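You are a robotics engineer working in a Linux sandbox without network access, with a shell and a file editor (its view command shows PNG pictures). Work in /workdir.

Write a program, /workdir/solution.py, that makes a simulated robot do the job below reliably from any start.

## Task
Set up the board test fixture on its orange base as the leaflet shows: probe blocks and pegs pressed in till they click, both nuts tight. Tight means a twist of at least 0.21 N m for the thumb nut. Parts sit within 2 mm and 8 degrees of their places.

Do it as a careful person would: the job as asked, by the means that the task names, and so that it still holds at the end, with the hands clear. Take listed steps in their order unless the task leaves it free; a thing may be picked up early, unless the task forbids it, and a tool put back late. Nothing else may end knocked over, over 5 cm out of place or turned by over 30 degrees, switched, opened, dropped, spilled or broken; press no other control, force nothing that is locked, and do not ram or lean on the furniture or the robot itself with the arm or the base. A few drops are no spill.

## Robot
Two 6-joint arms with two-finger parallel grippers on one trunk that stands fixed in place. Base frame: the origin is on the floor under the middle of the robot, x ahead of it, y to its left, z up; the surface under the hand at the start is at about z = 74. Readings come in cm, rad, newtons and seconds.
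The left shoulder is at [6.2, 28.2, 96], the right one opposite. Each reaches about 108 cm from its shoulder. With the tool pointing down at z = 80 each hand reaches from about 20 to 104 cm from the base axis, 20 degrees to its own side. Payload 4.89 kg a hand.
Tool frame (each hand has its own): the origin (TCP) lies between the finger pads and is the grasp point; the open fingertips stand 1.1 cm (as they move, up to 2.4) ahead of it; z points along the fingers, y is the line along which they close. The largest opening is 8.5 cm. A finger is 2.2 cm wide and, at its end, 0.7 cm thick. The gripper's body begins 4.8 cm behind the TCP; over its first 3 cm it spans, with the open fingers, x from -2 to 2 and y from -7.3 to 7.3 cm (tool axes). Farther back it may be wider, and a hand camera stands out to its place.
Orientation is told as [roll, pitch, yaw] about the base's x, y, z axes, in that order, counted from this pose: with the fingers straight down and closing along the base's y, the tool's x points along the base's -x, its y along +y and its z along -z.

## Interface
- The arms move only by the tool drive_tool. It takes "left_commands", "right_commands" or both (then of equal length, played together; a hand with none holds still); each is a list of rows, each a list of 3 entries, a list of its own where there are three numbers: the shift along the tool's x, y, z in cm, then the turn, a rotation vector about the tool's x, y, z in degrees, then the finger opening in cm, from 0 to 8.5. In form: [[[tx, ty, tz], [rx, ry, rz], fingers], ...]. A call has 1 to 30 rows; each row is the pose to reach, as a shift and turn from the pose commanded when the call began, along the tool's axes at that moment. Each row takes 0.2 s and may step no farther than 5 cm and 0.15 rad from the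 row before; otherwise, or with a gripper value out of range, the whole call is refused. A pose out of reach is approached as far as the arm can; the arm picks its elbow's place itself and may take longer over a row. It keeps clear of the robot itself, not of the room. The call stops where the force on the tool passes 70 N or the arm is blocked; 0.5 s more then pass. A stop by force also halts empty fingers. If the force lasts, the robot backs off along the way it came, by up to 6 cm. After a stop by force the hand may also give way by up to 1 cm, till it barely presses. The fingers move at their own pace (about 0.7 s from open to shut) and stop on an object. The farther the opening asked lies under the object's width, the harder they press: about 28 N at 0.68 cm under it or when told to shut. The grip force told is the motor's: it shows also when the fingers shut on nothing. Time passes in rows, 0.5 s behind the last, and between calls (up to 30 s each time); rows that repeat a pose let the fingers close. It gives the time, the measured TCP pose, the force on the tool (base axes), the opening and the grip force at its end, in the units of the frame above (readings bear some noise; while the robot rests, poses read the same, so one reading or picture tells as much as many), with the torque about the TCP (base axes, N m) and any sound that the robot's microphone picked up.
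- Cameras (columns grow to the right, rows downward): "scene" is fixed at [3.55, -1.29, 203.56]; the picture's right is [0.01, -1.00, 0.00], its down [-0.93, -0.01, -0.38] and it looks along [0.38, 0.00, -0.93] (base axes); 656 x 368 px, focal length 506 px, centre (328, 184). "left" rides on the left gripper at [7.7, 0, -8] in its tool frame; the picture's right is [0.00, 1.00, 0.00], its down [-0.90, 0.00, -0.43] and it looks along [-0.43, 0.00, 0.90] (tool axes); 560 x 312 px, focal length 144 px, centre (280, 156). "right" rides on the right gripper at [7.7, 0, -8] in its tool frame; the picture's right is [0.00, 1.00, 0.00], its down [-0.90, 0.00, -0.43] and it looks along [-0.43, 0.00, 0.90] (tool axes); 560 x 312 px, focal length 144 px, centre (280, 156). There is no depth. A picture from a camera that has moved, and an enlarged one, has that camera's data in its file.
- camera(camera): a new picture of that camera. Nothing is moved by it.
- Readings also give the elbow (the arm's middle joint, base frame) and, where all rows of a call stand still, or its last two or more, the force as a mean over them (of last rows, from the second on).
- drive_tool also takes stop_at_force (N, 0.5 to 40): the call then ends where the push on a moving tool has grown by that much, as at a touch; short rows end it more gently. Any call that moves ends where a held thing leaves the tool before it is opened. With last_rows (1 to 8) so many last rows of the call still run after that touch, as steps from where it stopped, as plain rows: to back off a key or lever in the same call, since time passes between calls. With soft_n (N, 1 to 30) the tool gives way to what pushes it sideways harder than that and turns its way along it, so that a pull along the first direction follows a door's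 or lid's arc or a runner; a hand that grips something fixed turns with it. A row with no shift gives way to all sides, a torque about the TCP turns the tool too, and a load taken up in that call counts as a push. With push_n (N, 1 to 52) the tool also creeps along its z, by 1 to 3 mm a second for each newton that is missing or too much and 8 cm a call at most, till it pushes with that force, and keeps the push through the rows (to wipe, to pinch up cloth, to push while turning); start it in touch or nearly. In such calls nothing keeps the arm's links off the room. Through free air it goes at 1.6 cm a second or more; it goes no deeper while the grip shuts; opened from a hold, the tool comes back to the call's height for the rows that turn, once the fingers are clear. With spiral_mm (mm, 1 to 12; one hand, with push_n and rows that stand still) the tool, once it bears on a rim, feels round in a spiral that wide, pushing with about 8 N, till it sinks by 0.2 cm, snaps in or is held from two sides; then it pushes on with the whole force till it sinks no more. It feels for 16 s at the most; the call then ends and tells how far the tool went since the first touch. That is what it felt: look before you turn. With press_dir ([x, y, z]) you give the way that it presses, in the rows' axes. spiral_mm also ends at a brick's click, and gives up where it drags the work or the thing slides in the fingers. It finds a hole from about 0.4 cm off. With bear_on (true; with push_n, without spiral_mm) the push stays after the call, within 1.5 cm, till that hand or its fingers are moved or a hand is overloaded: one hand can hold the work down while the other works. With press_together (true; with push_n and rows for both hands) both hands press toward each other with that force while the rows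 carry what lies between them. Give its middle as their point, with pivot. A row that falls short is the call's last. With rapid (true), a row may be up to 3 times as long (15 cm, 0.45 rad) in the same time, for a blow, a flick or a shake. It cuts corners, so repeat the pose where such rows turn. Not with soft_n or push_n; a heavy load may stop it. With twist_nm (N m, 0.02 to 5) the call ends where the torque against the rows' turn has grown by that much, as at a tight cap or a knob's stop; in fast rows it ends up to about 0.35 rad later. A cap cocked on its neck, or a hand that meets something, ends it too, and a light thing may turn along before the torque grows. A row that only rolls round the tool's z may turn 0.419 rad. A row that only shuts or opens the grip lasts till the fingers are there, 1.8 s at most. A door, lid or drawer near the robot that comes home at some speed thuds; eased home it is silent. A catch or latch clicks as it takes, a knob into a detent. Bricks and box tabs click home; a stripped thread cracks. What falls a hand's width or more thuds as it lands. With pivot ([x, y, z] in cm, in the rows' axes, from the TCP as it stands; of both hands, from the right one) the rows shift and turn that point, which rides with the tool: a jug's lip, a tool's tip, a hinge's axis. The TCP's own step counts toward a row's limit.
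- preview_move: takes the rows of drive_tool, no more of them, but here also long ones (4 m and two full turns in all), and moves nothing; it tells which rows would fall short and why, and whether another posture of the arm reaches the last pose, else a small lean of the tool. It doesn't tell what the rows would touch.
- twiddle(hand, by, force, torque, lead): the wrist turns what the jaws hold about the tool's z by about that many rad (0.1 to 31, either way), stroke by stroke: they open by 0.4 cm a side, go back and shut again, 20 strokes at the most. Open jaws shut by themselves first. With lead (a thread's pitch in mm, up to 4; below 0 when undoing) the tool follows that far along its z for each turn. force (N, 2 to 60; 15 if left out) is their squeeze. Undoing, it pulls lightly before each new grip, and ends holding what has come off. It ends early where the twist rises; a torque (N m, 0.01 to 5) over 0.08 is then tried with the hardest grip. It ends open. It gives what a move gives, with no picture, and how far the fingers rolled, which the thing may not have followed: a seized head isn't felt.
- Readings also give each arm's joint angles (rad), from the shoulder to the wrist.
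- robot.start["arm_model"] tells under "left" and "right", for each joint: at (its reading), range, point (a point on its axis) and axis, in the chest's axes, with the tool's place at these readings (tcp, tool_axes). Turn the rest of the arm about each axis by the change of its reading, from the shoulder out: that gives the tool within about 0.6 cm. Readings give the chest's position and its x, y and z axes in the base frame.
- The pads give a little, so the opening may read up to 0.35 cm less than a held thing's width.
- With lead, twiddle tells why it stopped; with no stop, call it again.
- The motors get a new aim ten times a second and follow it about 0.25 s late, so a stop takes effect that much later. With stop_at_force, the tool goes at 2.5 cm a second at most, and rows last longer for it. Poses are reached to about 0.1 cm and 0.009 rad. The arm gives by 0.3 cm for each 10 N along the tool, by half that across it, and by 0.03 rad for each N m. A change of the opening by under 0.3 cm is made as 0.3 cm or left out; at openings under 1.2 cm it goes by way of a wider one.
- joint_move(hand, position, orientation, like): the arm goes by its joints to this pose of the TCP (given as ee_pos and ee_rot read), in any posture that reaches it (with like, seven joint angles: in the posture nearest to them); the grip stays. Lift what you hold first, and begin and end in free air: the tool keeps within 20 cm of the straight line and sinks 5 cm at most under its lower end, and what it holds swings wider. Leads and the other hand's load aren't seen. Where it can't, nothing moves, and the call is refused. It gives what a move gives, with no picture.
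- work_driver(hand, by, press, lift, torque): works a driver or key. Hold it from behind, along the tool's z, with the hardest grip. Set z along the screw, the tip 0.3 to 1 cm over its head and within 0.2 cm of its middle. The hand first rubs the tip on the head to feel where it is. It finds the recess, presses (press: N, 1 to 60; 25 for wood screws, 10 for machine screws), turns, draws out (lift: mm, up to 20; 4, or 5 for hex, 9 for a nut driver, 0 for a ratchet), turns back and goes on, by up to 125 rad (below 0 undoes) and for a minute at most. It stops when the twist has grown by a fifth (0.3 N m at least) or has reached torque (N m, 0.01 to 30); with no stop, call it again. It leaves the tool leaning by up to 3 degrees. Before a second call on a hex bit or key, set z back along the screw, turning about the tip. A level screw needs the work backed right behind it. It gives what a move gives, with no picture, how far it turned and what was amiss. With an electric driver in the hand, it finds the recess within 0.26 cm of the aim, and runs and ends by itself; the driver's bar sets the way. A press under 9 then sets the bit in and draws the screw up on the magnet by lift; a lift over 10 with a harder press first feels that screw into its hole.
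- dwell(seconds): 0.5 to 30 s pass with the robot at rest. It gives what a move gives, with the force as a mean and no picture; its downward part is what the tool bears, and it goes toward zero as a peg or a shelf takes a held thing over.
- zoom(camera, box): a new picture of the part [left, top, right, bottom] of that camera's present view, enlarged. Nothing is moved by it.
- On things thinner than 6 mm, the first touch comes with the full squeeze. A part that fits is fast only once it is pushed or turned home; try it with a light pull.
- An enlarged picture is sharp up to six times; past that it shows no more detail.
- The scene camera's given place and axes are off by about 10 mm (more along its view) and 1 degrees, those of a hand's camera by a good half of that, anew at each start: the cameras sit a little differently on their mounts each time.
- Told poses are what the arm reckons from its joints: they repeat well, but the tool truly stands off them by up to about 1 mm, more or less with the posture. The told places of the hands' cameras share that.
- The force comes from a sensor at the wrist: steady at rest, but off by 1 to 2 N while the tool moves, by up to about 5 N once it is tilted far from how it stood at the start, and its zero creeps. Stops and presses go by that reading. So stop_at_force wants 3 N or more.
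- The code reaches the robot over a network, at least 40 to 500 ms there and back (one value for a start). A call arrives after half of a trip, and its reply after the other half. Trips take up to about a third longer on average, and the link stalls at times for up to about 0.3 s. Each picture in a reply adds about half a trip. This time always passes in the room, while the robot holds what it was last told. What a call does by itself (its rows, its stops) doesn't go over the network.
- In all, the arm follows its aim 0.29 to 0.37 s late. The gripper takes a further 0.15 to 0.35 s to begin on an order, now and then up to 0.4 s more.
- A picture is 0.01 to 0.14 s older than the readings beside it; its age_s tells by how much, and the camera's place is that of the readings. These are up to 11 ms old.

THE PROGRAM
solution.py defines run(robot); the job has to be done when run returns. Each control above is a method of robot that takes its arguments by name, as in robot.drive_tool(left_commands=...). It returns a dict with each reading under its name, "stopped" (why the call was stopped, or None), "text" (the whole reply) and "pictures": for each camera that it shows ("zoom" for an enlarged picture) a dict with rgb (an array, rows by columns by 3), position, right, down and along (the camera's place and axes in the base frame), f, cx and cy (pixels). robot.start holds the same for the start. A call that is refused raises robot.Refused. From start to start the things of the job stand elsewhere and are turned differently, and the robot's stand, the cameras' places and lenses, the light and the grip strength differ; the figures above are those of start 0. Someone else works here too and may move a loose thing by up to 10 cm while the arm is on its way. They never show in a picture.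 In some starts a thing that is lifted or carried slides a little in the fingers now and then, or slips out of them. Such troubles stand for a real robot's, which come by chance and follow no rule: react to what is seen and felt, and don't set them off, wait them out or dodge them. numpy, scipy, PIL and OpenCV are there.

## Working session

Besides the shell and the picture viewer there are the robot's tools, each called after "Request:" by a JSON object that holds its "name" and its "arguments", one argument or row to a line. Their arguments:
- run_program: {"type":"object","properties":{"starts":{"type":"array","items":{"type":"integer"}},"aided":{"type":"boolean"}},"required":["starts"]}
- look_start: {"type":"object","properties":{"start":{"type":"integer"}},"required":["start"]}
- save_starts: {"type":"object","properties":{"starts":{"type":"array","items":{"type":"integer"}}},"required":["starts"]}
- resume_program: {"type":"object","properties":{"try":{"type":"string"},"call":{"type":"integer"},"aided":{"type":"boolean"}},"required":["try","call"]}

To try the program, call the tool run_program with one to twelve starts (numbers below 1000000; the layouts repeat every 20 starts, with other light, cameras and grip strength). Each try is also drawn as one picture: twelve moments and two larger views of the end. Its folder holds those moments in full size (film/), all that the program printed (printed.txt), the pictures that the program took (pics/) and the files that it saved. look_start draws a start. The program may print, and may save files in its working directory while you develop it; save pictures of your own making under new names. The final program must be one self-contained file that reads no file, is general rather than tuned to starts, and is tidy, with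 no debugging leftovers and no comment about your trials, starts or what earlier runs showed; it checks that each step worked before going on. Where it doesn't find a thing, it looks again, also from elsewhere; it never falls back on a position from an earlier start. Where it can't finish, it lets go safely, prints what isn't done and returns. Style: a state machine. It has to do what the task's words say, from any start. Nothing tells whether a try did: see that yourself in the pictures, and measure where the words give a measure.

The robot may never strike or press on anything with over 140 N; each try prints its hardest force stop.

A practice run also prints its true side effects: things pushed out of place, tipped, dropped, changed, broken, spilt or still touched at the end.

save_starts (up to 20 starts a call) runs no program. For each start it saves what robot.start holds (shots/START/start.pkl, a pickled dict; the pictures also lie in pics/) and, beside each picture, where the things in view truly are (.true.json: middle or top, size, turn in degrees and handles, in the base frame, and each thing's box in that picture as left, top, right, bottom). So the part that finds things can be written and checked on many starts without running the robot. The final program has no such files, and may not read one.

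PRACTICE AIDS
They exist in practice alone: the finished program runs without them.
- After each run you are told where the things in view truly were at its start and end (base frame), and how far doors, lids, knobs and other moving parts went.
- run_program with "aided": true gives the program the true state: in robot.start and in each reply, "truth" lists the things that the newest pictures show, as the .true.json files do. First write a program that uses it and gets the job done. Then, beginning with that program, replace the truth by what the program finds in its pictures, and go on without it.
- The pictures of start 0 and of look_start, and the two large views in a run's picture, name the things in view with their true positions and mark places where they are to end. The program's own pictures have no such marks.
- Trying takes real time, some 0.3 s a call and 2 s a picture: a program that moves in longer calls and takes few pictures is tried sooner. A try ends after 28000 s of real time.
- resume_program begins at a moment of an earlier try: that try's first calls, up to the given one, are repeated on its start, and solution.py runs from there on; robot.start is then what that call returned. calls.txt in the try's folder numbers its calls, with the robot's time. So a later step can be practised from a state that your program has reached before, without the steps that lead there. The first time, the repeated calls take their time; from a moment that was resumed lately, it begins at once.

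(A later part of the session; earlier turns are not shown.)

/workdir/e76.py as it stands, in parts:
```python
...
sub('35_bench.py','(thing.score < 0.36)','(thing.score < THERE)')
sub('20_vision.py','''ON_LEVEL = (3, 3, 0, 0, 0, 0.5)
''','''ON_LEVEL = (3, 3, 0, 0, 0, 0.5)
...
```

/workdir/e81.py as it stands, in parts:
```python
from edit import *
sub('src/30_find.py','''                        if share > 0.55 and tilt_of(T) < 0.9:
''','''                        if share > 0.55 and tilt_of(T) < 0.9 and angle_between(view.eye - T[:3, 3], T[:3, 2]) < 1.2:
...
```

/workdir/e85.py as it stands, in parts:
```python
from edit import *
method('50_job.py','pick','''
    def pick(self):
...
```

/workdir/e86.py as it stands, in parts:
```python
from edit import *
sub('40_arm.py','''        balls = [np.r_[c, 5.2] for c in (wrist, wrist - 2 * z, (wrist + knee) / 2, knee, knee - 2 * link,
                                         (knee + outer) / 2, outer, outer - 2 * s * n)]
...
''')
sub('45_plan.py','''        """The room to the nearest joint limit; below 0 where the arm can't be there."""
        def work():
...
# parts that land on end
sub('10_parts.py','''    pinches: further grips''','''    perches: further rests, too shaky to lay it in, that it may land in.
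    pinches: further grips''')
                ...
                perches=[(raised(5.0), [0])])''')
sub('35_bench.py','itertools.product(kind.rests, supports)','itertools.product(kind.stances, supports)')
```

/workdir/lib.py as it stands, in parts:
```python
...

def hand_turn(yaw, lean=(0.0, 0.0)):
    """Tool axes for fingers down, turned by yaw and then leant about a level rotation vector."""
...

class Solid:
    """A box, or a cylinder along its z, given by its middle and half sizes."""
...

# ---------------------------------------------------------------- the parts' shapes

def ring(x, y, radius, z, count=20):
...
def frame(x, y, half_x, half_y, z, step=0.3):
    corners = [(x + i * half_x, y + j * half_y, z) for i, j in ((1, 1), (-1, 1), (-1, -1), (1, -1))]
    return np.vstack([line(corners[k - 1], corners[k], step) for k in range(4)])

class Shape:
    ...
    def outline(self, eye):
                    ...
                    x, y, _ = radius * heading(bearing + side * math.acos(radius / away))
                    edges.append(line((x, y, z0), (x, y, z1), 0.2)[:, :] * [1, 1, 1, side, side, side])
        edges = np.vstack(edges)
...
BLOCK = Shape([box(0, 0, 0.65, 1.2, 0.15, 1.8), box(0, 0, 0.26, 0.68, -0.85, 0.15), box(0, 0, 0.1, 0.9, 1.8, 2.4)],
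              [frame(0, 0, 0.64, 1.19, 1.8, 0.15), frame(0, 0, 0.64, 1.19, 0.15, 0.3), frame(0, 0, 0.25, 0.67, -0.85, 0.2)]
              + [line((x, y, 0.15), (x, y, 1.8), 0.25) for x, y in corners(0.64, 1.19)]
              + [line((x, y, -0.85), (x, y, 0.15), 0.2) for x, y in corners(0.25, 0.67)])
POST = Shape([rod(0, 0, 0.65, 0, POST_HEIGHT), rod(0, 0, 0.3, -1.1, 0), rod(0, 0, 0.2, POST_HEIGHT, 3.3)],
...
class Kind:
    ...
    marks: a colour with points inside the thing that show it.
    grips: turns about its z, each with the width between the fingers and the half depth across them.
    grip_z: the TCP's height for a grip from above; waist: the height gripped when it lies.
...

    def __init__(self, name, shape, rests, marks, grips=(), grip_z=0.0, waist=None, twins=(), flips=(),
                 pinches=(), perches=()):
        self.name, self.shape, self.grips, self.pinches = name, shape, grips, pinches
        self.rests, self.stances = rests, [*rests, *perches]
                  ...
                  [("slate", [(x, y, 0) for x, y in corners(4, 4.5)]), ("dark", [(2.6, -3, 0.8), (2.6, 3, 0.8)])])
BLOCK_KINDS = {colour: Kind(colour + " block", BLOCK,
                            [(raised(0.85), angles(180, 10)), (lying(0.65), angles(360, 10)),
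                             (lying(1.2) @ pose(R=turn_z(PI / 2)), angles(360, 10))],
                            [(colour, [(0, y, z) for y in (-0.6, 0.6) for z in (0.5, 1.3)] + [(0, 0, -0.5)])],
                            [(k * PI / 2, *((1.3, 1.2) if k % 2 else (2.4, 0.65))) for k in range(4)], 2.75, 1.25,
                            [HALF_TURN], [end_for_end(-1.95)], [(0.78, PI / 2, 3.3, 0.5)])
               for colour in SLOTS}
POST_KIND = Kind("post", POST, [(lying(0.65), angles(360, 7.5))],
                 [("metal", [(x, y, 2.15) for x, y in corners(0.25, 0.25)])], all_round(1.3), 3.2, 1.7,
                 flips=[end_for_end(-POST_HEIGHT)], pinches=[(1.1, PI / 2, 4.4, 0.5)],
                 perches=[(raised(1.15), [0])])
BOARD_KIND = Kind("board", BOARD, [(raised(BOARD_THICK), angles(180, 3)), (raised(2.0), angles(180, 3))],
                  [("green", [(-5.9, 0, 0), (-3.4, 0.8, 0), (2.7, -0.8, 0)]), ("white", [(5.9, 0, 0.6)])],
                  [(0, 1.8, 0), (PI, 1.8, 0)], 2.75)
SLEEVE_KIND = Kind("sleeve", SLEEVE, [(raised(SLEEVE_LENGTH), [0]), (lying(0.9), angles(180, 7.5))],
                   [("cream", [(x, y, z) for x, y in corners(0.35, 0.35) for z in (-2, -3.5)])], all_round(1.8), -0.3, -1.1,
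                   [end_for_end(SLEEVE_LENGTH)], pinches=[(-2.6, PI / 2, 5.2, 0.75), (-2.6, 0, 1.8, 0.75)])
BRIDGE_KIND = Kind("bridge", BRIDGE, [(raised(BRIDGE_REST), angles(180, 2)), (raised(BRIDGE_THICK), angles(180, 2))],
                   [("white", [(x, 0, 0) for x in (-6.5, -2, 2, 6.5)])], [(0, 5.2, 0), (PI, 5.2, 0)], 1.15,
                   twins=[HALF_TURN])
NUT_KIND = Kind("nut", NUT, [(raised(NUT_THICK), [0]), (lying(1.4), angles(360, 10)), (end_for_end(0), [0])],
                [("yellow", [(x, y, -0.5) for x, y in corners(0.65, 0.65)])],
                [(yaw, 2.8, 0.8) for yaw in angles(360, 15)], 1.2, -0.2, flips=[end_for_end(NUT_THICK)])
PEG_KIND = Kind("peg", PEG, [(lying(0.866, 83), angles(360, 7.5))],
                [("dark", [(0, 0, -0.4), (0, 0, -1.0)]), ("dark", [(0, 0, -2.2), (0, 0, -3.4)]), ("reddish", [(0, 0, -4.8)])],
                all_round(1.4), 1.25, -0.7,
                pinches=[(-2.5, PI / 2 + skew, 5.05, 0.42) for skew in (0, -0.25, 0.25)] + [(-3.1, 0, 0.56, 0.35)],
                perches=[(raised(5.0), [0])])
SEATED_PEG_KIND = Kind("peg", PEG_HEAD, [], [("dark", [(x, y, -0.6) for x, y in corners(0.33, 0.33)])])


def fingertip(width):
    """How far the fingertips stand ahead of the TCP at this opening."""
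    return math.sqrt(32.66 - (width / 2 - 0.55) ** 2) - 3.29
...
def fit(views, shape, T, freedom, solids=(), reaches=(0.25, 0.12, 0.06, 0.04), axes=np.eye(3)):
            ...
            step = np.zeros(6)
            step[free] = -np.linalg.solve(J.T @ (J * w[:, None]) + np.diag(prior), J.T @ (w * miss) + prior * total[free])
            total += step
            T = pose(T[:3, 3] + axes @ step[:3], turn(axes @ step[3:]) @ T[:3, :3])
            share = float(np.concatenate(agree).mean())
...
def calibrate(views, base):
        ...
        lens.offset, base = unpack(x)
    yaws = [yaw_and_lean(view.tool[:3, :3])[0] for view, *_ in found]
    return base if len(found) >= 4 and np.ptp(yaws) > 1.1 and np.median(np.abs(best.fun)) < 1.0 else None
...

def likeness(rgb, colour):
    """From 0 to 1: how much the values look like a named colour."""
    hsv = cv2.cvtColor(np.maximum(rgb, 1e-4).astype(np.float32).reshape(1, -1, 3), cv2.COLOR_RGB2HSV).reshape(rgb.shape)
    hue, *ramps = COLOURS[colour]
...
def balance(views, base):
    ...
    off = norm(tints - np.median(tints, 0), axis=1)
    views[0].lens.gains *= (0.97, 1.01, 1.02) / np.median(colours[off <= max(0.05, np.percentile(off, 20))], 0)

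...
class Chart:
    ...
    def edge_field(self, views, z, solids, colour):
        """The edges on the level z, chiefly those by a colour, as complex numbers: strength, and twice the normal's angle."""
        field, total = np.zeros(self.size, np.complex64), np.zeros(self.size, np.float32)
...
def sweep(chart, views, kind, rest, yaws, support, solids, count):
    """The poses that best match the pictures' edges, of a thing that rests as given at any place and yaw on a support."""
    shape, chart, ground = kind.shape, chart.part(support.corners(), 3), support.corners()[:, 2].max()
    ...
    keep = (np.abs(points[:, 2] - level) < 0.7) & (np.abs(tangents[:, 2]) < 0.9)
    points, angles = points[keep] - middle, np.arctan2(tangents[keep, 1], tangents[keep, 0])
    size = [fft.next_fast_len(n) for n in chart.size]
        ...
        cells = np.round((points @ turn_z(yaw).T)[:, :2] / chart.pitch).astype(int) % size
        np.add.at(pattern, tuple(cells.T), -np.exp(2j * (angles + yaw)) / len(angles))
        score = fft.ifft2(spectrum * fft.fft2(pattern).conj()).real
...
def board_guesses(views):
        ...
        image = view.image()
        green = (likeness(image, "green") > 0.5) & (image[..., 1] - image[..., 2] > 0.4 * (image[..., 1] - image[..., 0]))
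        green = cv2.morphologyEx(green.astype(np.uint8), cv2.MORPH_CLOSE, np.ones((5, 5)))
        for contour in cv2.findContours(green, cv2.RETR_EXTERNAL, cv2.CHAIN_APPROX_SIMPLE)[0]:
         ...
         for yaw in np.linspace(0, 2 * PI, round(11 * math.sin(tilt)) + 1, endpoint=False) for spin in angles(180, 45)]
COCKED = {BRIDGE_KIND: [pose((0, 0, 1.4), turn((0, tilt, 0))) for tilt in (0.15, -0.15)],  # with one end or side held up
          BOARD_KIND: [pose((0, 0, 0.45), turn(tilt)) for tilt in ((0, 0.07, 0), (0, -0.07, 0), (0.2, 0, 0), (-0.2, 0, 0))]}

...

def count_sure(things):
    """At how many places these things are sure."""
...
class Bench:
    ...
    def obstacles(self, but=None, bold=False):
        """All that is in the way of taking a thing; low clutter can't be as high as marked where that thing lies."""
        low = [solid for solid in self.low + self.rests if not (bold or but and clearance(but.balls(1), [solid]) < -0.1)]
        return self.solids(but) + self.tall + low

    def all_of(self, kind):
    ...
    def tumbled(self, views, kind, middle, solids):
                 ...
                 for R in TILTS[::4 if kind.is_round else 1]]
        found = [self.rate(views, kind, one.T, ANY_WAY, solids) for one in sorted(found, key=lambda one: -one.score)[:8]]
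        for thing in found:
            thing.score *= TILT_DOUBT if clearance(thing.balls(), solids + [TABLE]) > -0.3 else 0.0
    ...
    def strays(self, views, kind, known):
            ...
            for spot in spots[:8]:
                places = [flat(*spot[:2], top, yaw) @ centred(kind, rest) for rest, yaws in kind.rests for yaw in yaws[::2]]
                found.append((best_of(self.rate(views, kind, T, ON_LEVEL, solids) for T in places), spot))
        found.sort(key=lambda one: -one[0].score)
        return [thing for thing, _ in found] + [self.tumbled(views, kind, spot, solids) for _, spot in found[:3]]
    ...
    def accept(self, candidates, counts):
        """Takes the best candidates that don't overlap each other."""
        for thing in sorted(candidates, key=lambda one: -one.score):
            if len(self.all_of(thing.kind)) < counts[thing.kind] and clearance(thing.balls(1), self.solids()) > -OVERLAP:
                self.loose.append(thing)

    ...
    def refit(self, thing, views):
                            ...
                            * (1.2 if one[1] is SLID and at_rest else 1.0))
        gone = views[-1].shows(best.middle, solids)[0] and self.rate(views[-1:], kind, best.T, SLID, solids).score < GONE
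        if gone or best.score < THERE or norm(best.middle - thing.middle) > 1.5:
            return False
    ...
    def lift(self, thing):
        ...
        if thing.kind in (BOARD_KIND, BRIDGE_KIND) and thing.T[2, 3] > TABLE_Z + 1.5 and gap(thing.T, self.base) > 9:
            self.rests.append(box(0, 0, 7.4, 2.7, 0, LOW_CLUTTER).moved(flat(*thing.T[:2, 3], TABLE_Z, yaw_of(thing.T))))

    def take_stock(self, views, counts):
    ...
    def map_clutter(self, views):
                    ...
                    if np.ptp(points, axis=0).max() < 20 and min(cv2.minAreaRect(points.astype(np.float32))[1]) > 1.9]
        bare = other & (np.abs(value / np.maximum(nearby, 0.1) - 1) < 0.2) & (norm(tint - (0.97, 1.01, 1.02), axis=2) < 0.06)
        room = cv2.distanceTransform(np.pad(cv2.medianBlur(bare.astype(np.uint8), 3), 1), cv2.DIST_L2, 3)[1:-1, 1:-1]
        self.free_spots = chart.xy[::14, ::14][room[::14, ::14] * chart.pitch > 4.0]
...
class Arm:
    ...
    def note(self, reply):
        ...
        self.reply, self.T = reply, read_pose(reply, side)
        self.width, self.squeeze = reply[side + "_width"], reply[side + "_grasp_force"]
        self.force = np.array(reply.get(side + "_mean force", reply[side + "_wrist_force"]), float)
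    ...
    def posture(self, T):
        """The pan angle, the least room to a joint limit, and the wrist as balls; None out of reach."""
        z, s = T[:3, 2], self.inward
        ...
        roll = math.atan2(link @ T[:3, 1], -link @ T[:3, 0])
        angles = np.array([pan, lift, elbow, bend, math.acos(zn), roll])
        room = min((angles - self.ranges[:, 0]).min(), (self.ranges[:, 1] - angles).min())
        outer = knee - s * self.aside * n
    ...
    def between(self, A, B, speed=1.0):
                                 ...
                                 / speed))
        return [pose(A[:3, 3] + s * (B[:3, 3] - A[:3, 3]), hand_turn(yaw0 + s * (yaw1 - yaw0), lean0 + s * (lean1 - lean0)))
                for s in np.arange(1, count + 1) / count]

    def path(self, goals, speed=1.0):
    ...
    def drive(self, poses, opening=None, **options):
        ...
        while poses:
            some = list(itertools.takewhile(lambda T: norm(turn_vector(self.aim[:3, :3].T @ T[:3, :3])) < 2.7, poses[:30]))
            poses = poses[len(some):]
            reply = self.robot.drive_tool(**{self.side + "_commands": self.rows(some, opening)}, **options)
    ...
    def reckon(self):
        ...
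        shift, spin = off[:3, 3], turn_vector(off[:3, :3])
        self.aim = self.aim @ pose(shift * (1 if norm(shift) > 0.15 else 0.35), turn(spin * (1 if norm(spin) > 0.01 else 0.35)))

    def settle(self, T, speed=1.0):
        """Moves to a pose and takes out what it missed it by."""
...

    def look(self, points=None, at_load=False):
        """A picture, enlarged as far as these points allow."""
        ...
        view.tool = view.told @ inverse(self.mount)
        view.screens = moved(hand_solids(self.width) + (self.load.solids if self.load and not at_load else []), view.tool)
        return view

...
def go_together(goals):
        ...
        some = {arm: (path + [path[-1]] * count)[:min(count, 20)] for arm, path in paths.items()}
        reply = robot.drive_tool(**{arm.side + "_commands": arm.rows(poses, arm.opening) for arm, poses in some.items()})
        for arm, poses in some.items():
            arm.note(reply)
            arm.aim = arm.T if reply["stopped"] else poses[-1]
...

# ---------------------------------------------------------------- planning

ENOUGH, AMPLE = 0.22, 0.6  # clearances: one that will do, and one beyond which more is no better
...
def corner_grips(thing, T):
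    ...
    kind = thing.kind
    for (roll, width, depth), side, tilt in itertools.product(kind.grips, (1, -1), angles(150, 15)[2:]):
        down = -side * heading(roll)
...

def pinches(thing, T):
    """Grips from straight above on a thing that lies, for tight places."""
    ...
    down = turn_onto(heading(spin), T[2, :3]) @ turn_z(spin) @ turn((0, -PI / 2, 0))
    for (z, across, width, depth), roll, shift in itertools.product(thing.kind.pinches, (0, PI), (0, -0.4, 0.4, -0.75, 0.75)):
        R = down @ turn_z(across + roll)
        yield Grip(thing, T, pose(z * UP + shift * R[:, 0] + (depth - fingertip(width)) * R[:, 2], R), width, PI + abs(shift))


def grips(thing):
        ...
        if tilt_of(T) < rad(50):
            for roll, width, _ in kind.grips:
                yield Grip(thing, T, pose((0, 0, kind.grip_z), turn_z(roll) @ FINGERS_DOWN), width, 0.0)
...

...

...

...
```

```bash
cd /workdir && cat > e87.py <<'EOF'
from edit import *
f='10_parts.py'
sub(f,'''    corners = [(x + i * half_x, y + j * half_y, z) for i, j in ((1, 1), (-1, 1), (-1, -1), (1, -1))]
    return np.vstack([line(corners[k - 1], corners[k], step) for k in range(4)])''','''    ends = [(x + i * half_x, y + j * half_y, z) for i, j in ((1, 1), (-1, 1), (-1, -1), (1, -1))]
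    return np.vstack([line(ends[k - 1], ends[k], step) for k in range(4)])''')
sub(f,'0.2)[:, :] *','0.2) *')
sub(f,'''# ---------------------------------------------------------------- the parts' shapes''','''
# ---------------------------------------------------------------- the parts' shapes''')
sub(f,'''              [frame(0, 0, 0.64, 1.19, 1.8, 0.15), frame(0, 0, 0.64, 1.19, 0.15, 0.3), frame(0, 0, 0.25, 0.67, -0.85, 0.2)]
''','''              [frame(0, 0, 0.64, 1.19, 1.8, 0.15), frame(0, 0, 0.64, 1.19, 0.15, 0.3),
               frame(0, 0, 0.25, 0.67, -0.85, 0.2)]
''')
s=open('src/'+f).read()
a=s.index('BLOCK_KINDS = '); b=s.index('SEATED_PEG_KIND')
s=s[:a]+'''BLOCK_KINDS = {colour: Kind(colour + " block", BLOCK,
                            [(raised(0.85), angles(180, 10)), (lying(0.65), angles(360, 10)),
                             (lying(1.2) @ pose(R=turn_z(PI / 2)), angles(360, 10))],
                            [(colour, [(0, y, z) for y in (-0.6, 0.6) for z in (0.5, 1.3)] + [(0, 0, -0.5)])],
                            holds=[(k * PI / 2, *((1.3, 1.2) if k % 2 else (2.4, 0.65))) for k in range(4)],
                            grip_z=2.75, waist=1.25, twins=[HALF_TURN], flips=[end_for_end(-1.95)],
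                            pinches=[(0.78, PI / 2, 3.3, 0.5)])
               for colour in SLOTS}
POST_KIND = Kind("post", POST, [(lying(0.65), angles(360, 7.5))],
                 [("metal", [(x, y, 2.15) for x, y in corners(0.25, 0.25)])],
                 holds=all_round(1.3), grip_z=3.2, waist=1.7, flips=[end_for_end(-POST_HEIGHT)],
                 pinches=[(1.1, PI / 2, 4.4, 0.5)], perches=[(raised(1.15), [0])])
BOARD_KIND = Kind("board", BOARD, [(raised(BOARD_THICK), angles(180, 3)), (raised(2.0), angles(180, 3))],
                  [("green", [(-5.9, 0, 0), (-3.4, 0.8, 0), (2.7, -0.8, 0)]), ("white", [(5.9, 0, 0.6)])],
                  holds=[(0, 1.8, 0), (PI, 1.8, 0)], grip_z=2.75)
SLEEVE_KIND = Kind("sleeve", SLEEVE, [(raised(SLEEVE_LENGTH), [0]), (lying(0.9), angles(180, 7.5))],
                   [("cream", [(x, y, z) for x, y in corners(0.35, 0.35) for z in (-2, -3.5)])],
                   holds=all_round(1.8), grip_z=-0.3, waist=-1.1, twins=[end_for_end(SLEEVE_LENGTH)],
                   pinches=[(-2.6, PI / 2, 5.2, 0.75), (-2.6, 0, 1.8, 0.75)])
BRIDGE_KIND = Kind("bridge", BRIDGE, [(raised(BRIDGE_REST), angles(180, 2)), (raised(BRIDGE_THICK), angles(180, 2))],
                   [("white", [(x, 0, 0) for x in (-6.5, -2, 2, 6.5)])],
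                   holds=[(0, 5.2, 0), (PI, 5.2, 0)], grip_z=1.15, twins=[HALF_TURN])
NUT_KIND = Kind("nut", NUT, [(raised(NUT_THICK), [0]), (lying(1.4), angles(360, 10)), (end_for_end(0), [0])],
                [("yellow", [(x, y, -0.5) for x, y in corners(0.65, 0.65)])],
                holds=[(yaw, 2.8, 0.8) for yaw in angles(360, 15)], grip_z=1.2, waist=-0.2,
                flips=[end_for_end(NUT_THICK)])
PEG_KIND = Kind("peg", PEG, [(lying(0.866, 83), angles(360, 7.5))],
                [("dark", [(0, 0, -0.4), (0, 0, -1.0)]), ("dark", [(0, 0, -2.2), (0, 0, -3.4)]),
                 ("reddish", [(0, 0, -4.8)])],
                holds=all_round(1.4), grip_z=1.25, waist=-0.7,
                pinches=[(-2.5, PI / 2 + skew, 5.05, 0.42) for skew in (0, -0.25, 0.25)] + [(-3.1, 0, 0.56, 0.35)],
                perches=[(raised(5.0), [0])])
'''+s[b:]
open('src/'+f,'w').write(s)
sub(f,'    grips: turns about its z','    holds: turns about its z')
sub(f,'marks, grips=(), grip_z','marks, holds=(), grip_z')
sub(f,'self.grips, self.pinches = name, shape, grips, pinches','self.holds, self.pinches = name, shape, holds, pinches')

f='20_vision.py'
sub(f,'''            step[free] = -np.linalg.solve(J.T @ (J * w[:, None]) + np.diag(prior), J.T @ (w * miss) + prior * total[free])
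''','''            step[free] = -np.linalg.solve(J.T @ (J * w[:, None]) + np.diag(prior),
                                          J.T @ (w * miss) + prior * total[free])
''')
f='30_find.py'
sub(f,'''"""The edges on the level z, chiefly those by a colour, as complex numbers: strength, and twice the normal's angle."""''',
'''"""The edges on the level z, chiefly by a colour, as complex numbers: strength and twice the normal's angle."""''')
sub(f,'''"""The poses that best match the pictures' edges, of a thing that rests as given at any place and yaw on a support."""''',
'''"""The poses on a support that best match the pictures' edges, of a thing that rests as given at any yaw."""''')
sub(f,'points, angles = points[keep] - middle','points, bearings = points[keep] - middle')
sub(f,'-np.exp(2j * (angles + yaw)) / len(angles)','-np.exp(2j * (bearings + yaw)) / len(bearings)')
sub(f,'''        green = (likeness(image, "green") > 0.5) & (image[..., 1] - image[..., 2] > 0.4 * (image[..., 1] - image[..., 0]))
''','''        r, g, b = np.moveaxis(image, 2, 0)
        green = (likeness(image, "green") > 0.5) & (g - b > 0.4 * (g - r))
''')
f='35_bench.py'
sub(f,'''COCKED = {BRIDGE_KIND: [pose((0, 0, 1.4), turn((0, tilt, 0))) for tilt in (0.15, -0.15)],  # with one end or side held up
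          BOARD_KIND: [pose((0, 0, 0.45), turn(tilt)) for tilt in ((0, 0.07, 0), (0, -0.07, 0), (0.2, 0, 0), (-0.2, 0, 0))]}''',
'''# How a large part sits when one end or side of it is held up.
COCKED = {BRIDGE_KIND: [pose((0, 0, 1.4), turn((0, tilt, 0))) for tilt in (0.15, -0.15)],
          BOARD_KIND: [pose((0, 0, 0.45), turn(tilt))
                       for tilt in ((0, 0.07, 0), (0, -0.07, 0), (0.2, 0, 0), (-0.2, 0, 0))]}''')
sub(f,'''        low = [solid for solid in self.low + self.rests if not (bold or but and clearance(but.balls(1), [solid]) < -0.1)]
''','''        low = [solid for solid in self.low + self.rests
               if not (bold or but and clearance(but.balls(1), [solid]) < -0.1)]
''')
sub(f,'''        found = [self.rate(views, kind, one.T, ANY_WAY, solids) for one in sorted(found, key=lambda one: -one.score)[:8]]
''','''        found = [self.rate(views, kind, one.T, ANY_WAY, solids) for one in best_first(found)[:8]]
''')
sub(f,'''def count_sure(things):''','''def best_first(things):
    return sorted(things, key=lambda thing: -thing.score)


def count_sure(things):''')
sub(f,'''                places = [flat(*spot[:2], top, yaw) @ centred(kind, rest) for rest, yaws in kind.rests for yaw in yaws[::2]]
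''','''                places = [flat(*spot[:2], top, yaw) @ centred(kind, rest)
                          for rest, yaws in kind.rests for yaw in yaws[::2]]
''')
sub(f,'''        for thing in sorted(candidates, key=lambda one: -one.score):
            if len(self.all_of(thing.kind)) < counts[thing.kind] and clearance(thing.balls(1), self.solids()) > -OVERLAP:
''','''        for thing in best_first(candidates):
            wanted = len(self.all_of(thing.kind)) < counts[thing.kind]
            if wanted and clearance(thing.balls(1), self.solids()) > -OVERLAP:
''')
sub(f,'''        gone = views[-1].shows(best.middle, solids)[0] and self.rate(views[-1:], kind, best.T, SLID, solids).score < GONE
''','''        in_sight = views[-1].shows(best.middle, solids)[0]
        gone = in_sight and self.rate(views[-1:], kind, best.T, SLID, solids).score < GONE
''')
sub(f,'''            self.rests.append(box(0, 0, 7.4, 2.7, 0, LOW_CLUTTER).moved(flat(*thing.T[:2, 3], TABLE_Z, yaw_of(thing.T))))
''','''            under = flat(*thing.T[:2, 3], TABLE_Z, yaw_of(thing.T))
            self.rests.append(box(0, 0, 7.4, 2.7, 0, LOW_CLUTTER).moved(under))
''')
sub(f,'''        bare = other & (np.abs(value / np.maximum(nearby, 0.1) - 1) < 0.2) & (norm(tint - (0.97, 1.01, 1.02), axis=2) < 0.06)
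''','''        bare = other & (np.abs(value / np.maximum(nearby, 0.1) - 1) < 0.2) & (norm(tint - BENCH_TINT, axis=2) < 0.06)
''')
sub('30_find.py','''

def likeness(''','''
BENCH_TINT = np.array([0.97, 1.01, 1.02])


def likeness(''')
sub('30_find.py','gains *= (0.97, 1.01, 1.02) /','gains *= BENCH_TINT /')
f='40_arm.py'
sub(f,'''        return [pose(A[:3, 3] + s * (B[:3, 3] - A[:3, 3]), hand_turn(yaw0 + s * (yaw1 - yaw0), lean0 + s * (lean1 - lean0)))
''','''        return [pose(A[:3, 3] + s * (B[:3, 3] - A[:3, 3]),
                     hand_turn(yaw0 + s * (yaw1 - yaw0), lean0 + s * (lean1 - lean0)))
''')
sub(f,'''            some = list(itertools.takewhile(lambda T: norm(turn_vector(self.aim[:3, :3].T @ T[:3, :3])) < 2.7, poses[:30]))
''','''            some = list(itertools.takewhile(lambda T: turn_between(self.aim, T) < 2.7, poses[:30]))
''')
sub('00_head.py','''def hand_turn(''','''def turn_between(A, B):
    return float(norm(turn_vector(A[:3, :3].T @ B[:3, :3])))


def hand_turn(''')
sub(f,'''        self.aim = self.aim @ pose(shift * (1 if norm(shift) > 0.15 else 0.35), turn(spin * (1 if norm(spin) > 0.01 else 0.35)))
''','''        self.aim = self.aim @ pose(shift * (1 if norm(shift) > 0.15 else 0.35),
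                                   turn(spin * (1 if norm(spin) > 0.01 else 0.35)))
''')
sub(f,'''        view.screens = moved(hand_solids(self.width) + (self.load.solids if self.load and not at_load else []), view.tool)
''','''        view.screens = moved(hand_solids(self.width) + (self.load.solids if self.load else []), view.tool)
''')
sub(f,'def look(self, points=None, at_load=False):','def look(self, points=None):')
sub(f,'''        reply = robot.drive_tool(**{arm.side + "_commands": arm.rows(poses, arm.opening) for arm, poses in some.items()})
''','''        reply = robot.drive_tool(**{arm.side + "_commands": arm.rows(poses, arm.opening)
                                    for arm, poses in some.items()})
''')
sub(f,'''        self.width, self.squeeze = reply[side + "_width"], reply[side + "_grasp_force"]''','''        self.width = reply[side + "_width"]''')
sub(f,'''        angles = np.array([pan, lift, elbow, bend, math.acos(zn), roll])
        room = min((angles - self.ranges[:, 0]).min(), (self.ranges[:, 1] - angles).min())''','''        joints = np.array([pan, lift, elbow, bend, math.acos(zn), roll])
        room = min((joints - self.ranges[:, 0]).min(), (self.ranges[:, 1] - joints).min())''')
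sub(f,'''"""The pan angle, the least room to a joint limit, and the wrist as balls; None out of reach."""''','''"""The pan angle, the least room to a joint limit, the forearm as balls, and the roll; None out of reach."""''')
f='45_plan.py'
sub(f,'# ---------------------------------------------------------------- planning','\n# ---------------------------------------------------------------- planning')
sub(f,'''    for (z, across, width, depth), roll, shift in itertools.product(thing.kind.pinches, (0, PI), (0, -0.4, 0.4, -0.75, 0.75)):
        R = down @ turn_z(across + roll)
        yield Grip(thing, T, pose(z * UP + shift * R[:, 0] + (depth - fingertip(width)) * R[:, 2], R), width, PI + abs(shift))
''','''    for z, across, width, depth in thing.kind.pinches:
        for roll, shift in itertools.product((0, PI), (0, -0.4, 0.4, -0.75, 0.75)):
            R = down @ turn_z(across + roll)
            G = pose(z * UP + shift * R[:, 0] + (depth - fingertip(width)) * R[:, 2], R)
            yield Grip(thing, T, G, width, PI + abs(shift))
''')
sub(f,'def pinches(thing, T):','def pinch_grips(thing, T):')
sub(f,'yield from pinches(thing, T)','yield from pinch_grips(thing, T)')
sub(f,'itertools.product(kind.grips, (1, -1)','itertools.product(kind.holds, (1, -1)')
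sub(f,'for roll, width, _ in kind.grips:','for roll, width, _ in kind.holds:')
sub(f,'''        return all(lowest(T, balls) > TABLE_Z + margin and clearance(carry_balls(T, balls), self.obstacles, margin) >= margin
                   for T in poses)''','''        return all(lowest(T, balls) > TABLE_Z + margin
                   and clearance(carry_balls(T, balls), self.obstacles, margin) >= margin for T in poses)''')
sub(f,'''                              + self.strain(arm, grip.tool, 9) + self.strain(arm, hover, 0) + 0.005 * gap(arm.T, grip.tool)
                              + 0.1''','''                              + self.strain(arm, grip.tool, 9) + self.strain(arm, hover, 0)
                              + 0.005 * gap(arm.T, grip.tool)
                              + 0.1''')
sub(f,'''                corners = [T for T, end in zip(ends, (start, goal)) if gap(T, end) > 0.05] + [goal]''','''                way = [T for T, end in zip(ends, (start, goal)) if gap(T, end) > 0.05] + [goal]''')
sub(f,'                    return corners\n','                    return way\n')
sub(f,'way_out = corners','way_out = way')
f='50_job.py'
sub(f,'''RUN_DOWN = [(12.0, 0.24)] * 4 + [(5.0, 0.24), (3.0, 0.215), (3.0, 0.215)]  # turns, each with the twist (N m) that ends it
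''','''RUN_DOWN = [(12.0, 0.24)] * 4 + [(5.0, 0.24)] + [(3.0, 0.215)] * 2  # turns, each with the twist (N m) that ends it
''')
sub(f,'''            for lean, turned, side, further in itertools.product(leans, (0, 0.8, -0.8, 1.6, -1.6), (aside, -aside, 0), (0, 4, 9)):
''','''            for lean, turned, side, further in itertools.product(leans, (0, 0.8, -0.8, 1.6, -1.6), (aside, -aside, 0),
                                                                 (0, 4, 9)):
''')
sub(f,'''        for yaw, lean in ((0, (0, 0.3)), (1.3, (0.2, 0)), (0.6, (0, -0.25)), (-0.6, (0.3, 0)), (-1.3, (-0.25, 0)), (0, (0, 0))):
            T = arm.within_reach(arm.viewpoint(base[:3, 3], hand_turn(yaw * arm.inward, (lean[0] * arm.inward, lean[1])), 25))
            go_together({arm: T, other: other.parking})
''','''        for yaw, roll, pitch in CIRCLE:
            R = hand_turn(yaw * arm.inward, (roll * arm.inward, pitch))
            go_together({arm: arm.within_reach(arm.viewpoint(base[:3, 3], R, 25)), other: other.parking})
''')
sub(f,'''    def circle_base(self, arm, other, base):
''','''    def circle_base(self, arm, other, base):
        """Calibrates one arm's camera by views from all round the base; gives the base's pose, or None."""
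''')
sub(f,'''MOST_FAILURES, MOST_MISHAPS''','''# The hand's yaw, roll and pitch for each view of the base that calibrates its camera.
CIRCLE = ((0, 0, 0.3), (1.3, 0.2, 0), (0.6, 0, -0.25), (-0.6, 0.3, 0), (-1.3, -0.25, 0), (0, 0, 0))
# The cameras' places from the base, and the hands' height, for one survey after another.
GRIDS = (((-23, -10, 4), (31, 11, -11, -31), 99), ((-26, -15, -4, 7), (24, 2, -18, -38), 98),
         ((-29, -19, -8, 2), (36, 16, -5, -25), 98))
MOST_FAILURES, MOST_MISHAPS''')
sub(f,'''        grids = (((-23, -10, 4), (31, 11, -11, -31), 99), ((-26, -15, -4, 7), (24, 2, -18, -38), 98),
                 ((-29, -19, -8, 2), (36, 16, -5, -25), 98))
        xs, ys, z = grids[self.surveys % len(grids)]''','''        xs, ys, z = GRIDS[self.surveys % len(GRIDS)]''')
sub(f,'''            picks = [grip for grip in later.picks(laid, self.arms, angles(50, 15)) if grip.room > 0.4 and grip.cost < 1.8]
            return picks and (kind is not self.step.kind or now.transfers(picks[:4], [self.final_seat()] + self.tray_seats(laid)))
''','''            picks = [grip for grip in later.picks(laid, self.arms, angles(50, 15))
                     if grip.room > 0.4 and grip.cost < 1.8]
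            return picks and (kind is not self.step.kind
                              or now.transfers(picks[:4], [self.final_seat()] + self.tray_seats(laid)))
''')
sub(f,'''        sorts = [functools.cache(seats) for seats in (lambda _: [self.final_seat()] * due, self.tray_seats, self.open_seats)]
''','''        sorts = [functools.cache(seats)
                 for seats in (lambda _: [self.final_seat()] * due, self.tray_seats, self.open_seats)]
''')
sub(f,'''        planner = Planner([solid for other in self.bench.loose if other.kind in (TRAY_KIND, PLATE_KIND) for solid in other.solids]
                          + moved(BASE.solids + [SUPERSTRUCTURE], self.bench.base) + self.bench.tall + self.bench.low, ENOUGH + 0.1)
        return not planner.picks(thing, self.arms)''','''        bench = self.bench
        staying = [solid for other in bench.loose if other.kind in (TRAY_KIND, PLATE_KIND) for solid in other.solids]
        staying += moved(BASE.solids + [SUPERSTRUCTURE], bench.base) + bench.tall + bench.low
        return not Planner(staying, ENOUGH + 0.1).picks(thing, self.arms)''')
sub(f,'''            views.append(self.glance(thing.span(1.5), yaw_and_lean(self.grip.tool[:3, :3])[0], 7, but=thing, unlike=views))
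''','''            views.append(self.glance(thing.span(1.5), hand_yaw(self.grip.tool), 7, but=thing, unlike=views))
''')
sub(f,'yaw = yaw_and_lean(self.best_placing(seat)[2][:3, :3])[0]','yaw = hand_yaw(self.best_placing(seat)[2])')
sub(f,'yaw_and_lean(arm.T[:3, :3])[0], 7','hand_yaw(arm.T), 7')
sub('20_vision.py','yaws = [yaw_and_lean(view.tool[:3, :3])[0] for view, *_ in found]','yaws = [hand_yaw(view.tool) for view, *_ in found]')
sub('00_head.py','''class Solid:''','''def hand_yaw(T):
    return yaw_and_lean(T[:3, :3])[0]


class Solid:''')
sub(f,'''            level = pose((*part[:2, 3], max(part[2, 3], seat.T[2, 3] + seat.entry)), turn_onto(part[:3, 2], UP) @ part[:3, :3])
''','''            z = max(part[2, 3], seat.T[2, 3] + seat.entry)
            level = pose((*part[:2, 3], z), turn_onto(part[:3, 2], UP) @ part[:3, :3])
''')
sub(f,'''                middle = arm.load.middle
                arm.drive(arm.path([pose(carry(arm.T, middle) - tool[:3, :3] @ middle, tool[:3, :3])], 0.2), stop_at_force=7)
''','''                square = pose(carry(arm.T, arm.load.middle) - tool[:3, :3] @ arm.load.middle, tool[:3, :3])
                arm.drive(arm.path([square], 0.2), stop_at_force=7)
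''')
sub(f,'''        goals = sorted((pose((*spot, low + 1.5), arm.aim[:3, :3]) for spot in self.bench.free_spots), key=lambda T: gap(T, arm.T))
''','''        goals = [pose((*spot, low + 1.5), arm.aim[:3, :3]) for spot in self.bench.free_spots]
        goals.sort(key=lambda T: gap(T, arm.T))
''')
sub(f,'''        corners = planner.route(self.arm, self.arm.aim, goal, self.hand_and_load(opening))
        if corners is None:
            raise Trouble("there is no clear way")
        self.arm.go(*corners, opening=opening)''','''        way = planner.route(self.arm, self.arm.aim, goal, self.hand_and_load(opening))
        if way is None:
            raise Trouble("there is no clear way")
        self.arm.go(*way, opening=opening)''')
sub(f,'''                corners = planner.route(arm, arm.aim, T, balls)
                if corners:
                    arm.go(*corners)''','''                way = planner.route(arm, arm.aim, T, balls)
                if way:
                    arm.go(*way)''')
sub(f,'''    def choose(self):
''','''    def choose(self):
        """Chooses the part to move next. A peg that the fixture would hem in is moved out of the way in time."""
''')
sub(f,'''    def pick(self):
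''','''    def pick(self):
        """Shuts the fingers on the part, feels that they have it, and lifts it."""
''')
sub(f,'''    def finish(self):
''','''    def finish(self):
        """Takes both hands, empty, clear of the bench."""
''')
EOF
python e87.py && python build.py dev.py && python lint.py; grep -n "at_load\|\.squeeze\|\.grips\b\|pinches(" *.py src/*.py | grep -v "^lib\|^solution" | head; grep -n -B3 -A2 "^# -----" lib.py | head -80
```

```text
unused top ['run']
unused method Job calibrate
unused method Job survey
unused method Job choose
unused method Job locate
unused method Job pick
unused method Job carry
unused method Job seat
unused method Job tighten
unused method Job press
unused method Job check
unused method Job recover
unused method Job set_down
unused method Job finish
unread attrs set()
undefined []
long []
dbg.py:13:    say(f"{tag}: t={r['clock']:.1f} p={arm.T[:3,3]} F={arm.force.round(1)} M={np.round(r[arm.side+'_ft_torque'],2)} w={arm.width:.2f} g={arm.squeeze:.1f} stop={r['stopped']}")
dbg.py:27:    for a in out: a.note(r); a.aim=a.T; a.opening=min(a.width,8.5) if a.squeeze<3 else 0
dbg.py:36:    say(f"{tag}: t={r['clock']:.1f} p={arm.T[:3,3].round(2)} F={arm.force.round(1)} M={np.round(r[arm.side+'_ft_torque'],2)} w={arm.width:.2f} g={arm.squeeze:.1f}", '|'.join(l.replace('the commanded pose is now the measured one','').replace("the commanded pose now lies on the row's line, as far along as the tool got",'').replace('the force on the tool changed by as much as was asked','force') for l in heard(arm)))
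e76.py:57:    for (roll, width, depth), side, tilt in itertools.product(kind.grips, (1, -1), angles(150, 15)[2:]):
e76.py:69:def pinches(thing, T):
e76.py:86:            for roll, width, _ in kind.grips:
e76.py:90:            yield from pinches(thing, T)
e86.py:27:        self.name, self.shape, self.rests, self.grips, self.pinches = name, shape, rests, grips, pinches
e86.py:30:        self.name, self.shape, self.grips, self.pinches = name, shape, grips, pinches
e87.py:51:sub(f,'self.grips, self.pinches = name, shape, grips, pinches','self.holds, self.pinches = name, shape, holds, pinches')
16-from scipy.optimize import least_squares
17-from scipy.spatial.transform import Rotation
18-
19:# ---------------------------------------------------------------- geometry
20-
21-UP = np.array([0.0, 0.0, 1.0])
--
187-
188-
189-
190:# ---------------------------------------------------------------- the parts' shapes
191-
192-def ring(x, y, radius, z, count=20):
--
403-
404-
405-
406:# ---------------------------------------------------------------- pictures and fitting
407-
408-def sample(image, uv):
--
618-
619-
620-
621:# ---------------------------------------------------------------- finding the parts
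622-
623-# Each colour as ramps: its hue with the spread, then saturation and value as (none, full) or (none, full, full, none).
--
879-                            yield T
880-
881-
882:# ---------------------------------------------------------------- what lies on the bench
883-
884-TABLE = Solid(pose((60, 0, TABLE_Z - 5)), (200, 200, 5))
--
1189-        self.free_spots = chart.xy[::14, ::14][room[::14, ::14] * chart.pitch > 4.0]
1190-
1191-
1192:# ---------------------------------------------------------------- the arms
1193-
1194-TRUNK = box(-9.5, 0, 20, 60, 0, 106)
--
1420-
1421-
1422-
1423:# ---------------------------------------------------------------- planning
1424-
1425-ENOUGH, AMPLE = 0.22, 0.6  # clearances: one that will do, and one beyond which more is no better
--
1626-        return None
1627-
1628-
1629:# ---------------------------------------------------------------- the job
1630-
1631-class Step:
```

```bash
cd /workdir && cat build.py && cat > build.py <<'EOF'
import glob,sys
src='\n\n\n'.join(open(f).read().strip('\n') for f in sorted(glob.glob('/workdir/src/[0-8]*.py')))+'\n'
open('/workdir/lib.py','w').write(src)
open('/workdir/solution.py','w').write(src+''.join('\n'+open(f).read() for f in sys.argv[1:]))
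EOF
python build.py dev.py && python lint.py | tail -3 && grep -c "" lib.py && python - <<'EOF'
import re
s=open('/workdir/lib.py').read()
print(len(re.findall(r'\n\n\n\n',s)))
EOF
cat p41.sh; (OMP_NUM_THREADS=1 python t20.py 0 7 > /tmp/a.txt 2>&1 & OMP_NUM_THREADS=1 python t20.py 17 19 > /tmp/b.txt 2>&1; wait); cat /tmp/a.txt /tmp/b.txt
```

```text
import sys,glob
files=sorted(glob.glob('src/[0-8]*.py'))+sys.argv[1:]
open('solution.py','w').write('\n'.join(open(f).read().strip('\n')+'\n\n' for f in files).rstrip('\n')+'\n')
open('lib.py','w').write('\n'.join(open(f).read() for f in sorted(glob.glob('src/[0-8]*.py'))))
unread attrs set()
undefined []
long []
2158
0
(OMP_NUM_THREADS=1 python t41.py 0 1 2 3 4 5 6 7 8 9 > /tmp/a.txt 2>&1 & OMP_NUM_THREADS=1 python t41.py 10 11 12 13 14 15 16 17 18 19 > /tmp/b.txt 2>&1; wait); cat /tmp/a.txt /tmp/b.txt
0 19s tra 87/55 pla 57/00 red 76/00 yel 77/00 blu 80/00 gre 74/00 pos 69,69,67,65/00 boa 84/29 sle 81,80/32 bri 92/41 nut 86,84/47 peg 73,72,72,71/00
7 32s tra 83/52 pla 61/43 red 74/00 yel 77/00 blu 78/00 gre 73/00 pos 67,65,64,64/00 boa 85/29 sle 81,67/34 bri 78/36 nut 81,78/46 peg 74,73,70,48/00
17 18s tra 86/58 pla 61/33 red 77/00 yel 78/00 blu 76/00 gre 81/00 pos 71,67,67,65/00 boa 78/36 sle 72,70/44 bri 67/45 nut 81,78/45 peg 75,74,73,73/29
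19 20s tra 81/53 pla 55/00 red 80/00 yel 76/00 blu 74/00 gre 77/00 pos 69,66,66,64/00 boa 78/43 sle 76,54/00 bri 89/42 nut 80,77/47 peg 73,72,72,70/30
```

```bash
cd /workdir
ls hook.py STOP RESUME 2>&1
```

```text
ls: cannot access 'hook.py': No such file or directory
ls: cannot access 'STOP': No such file or directory
ls: cannot access 'RESUME': No such file or directory
```

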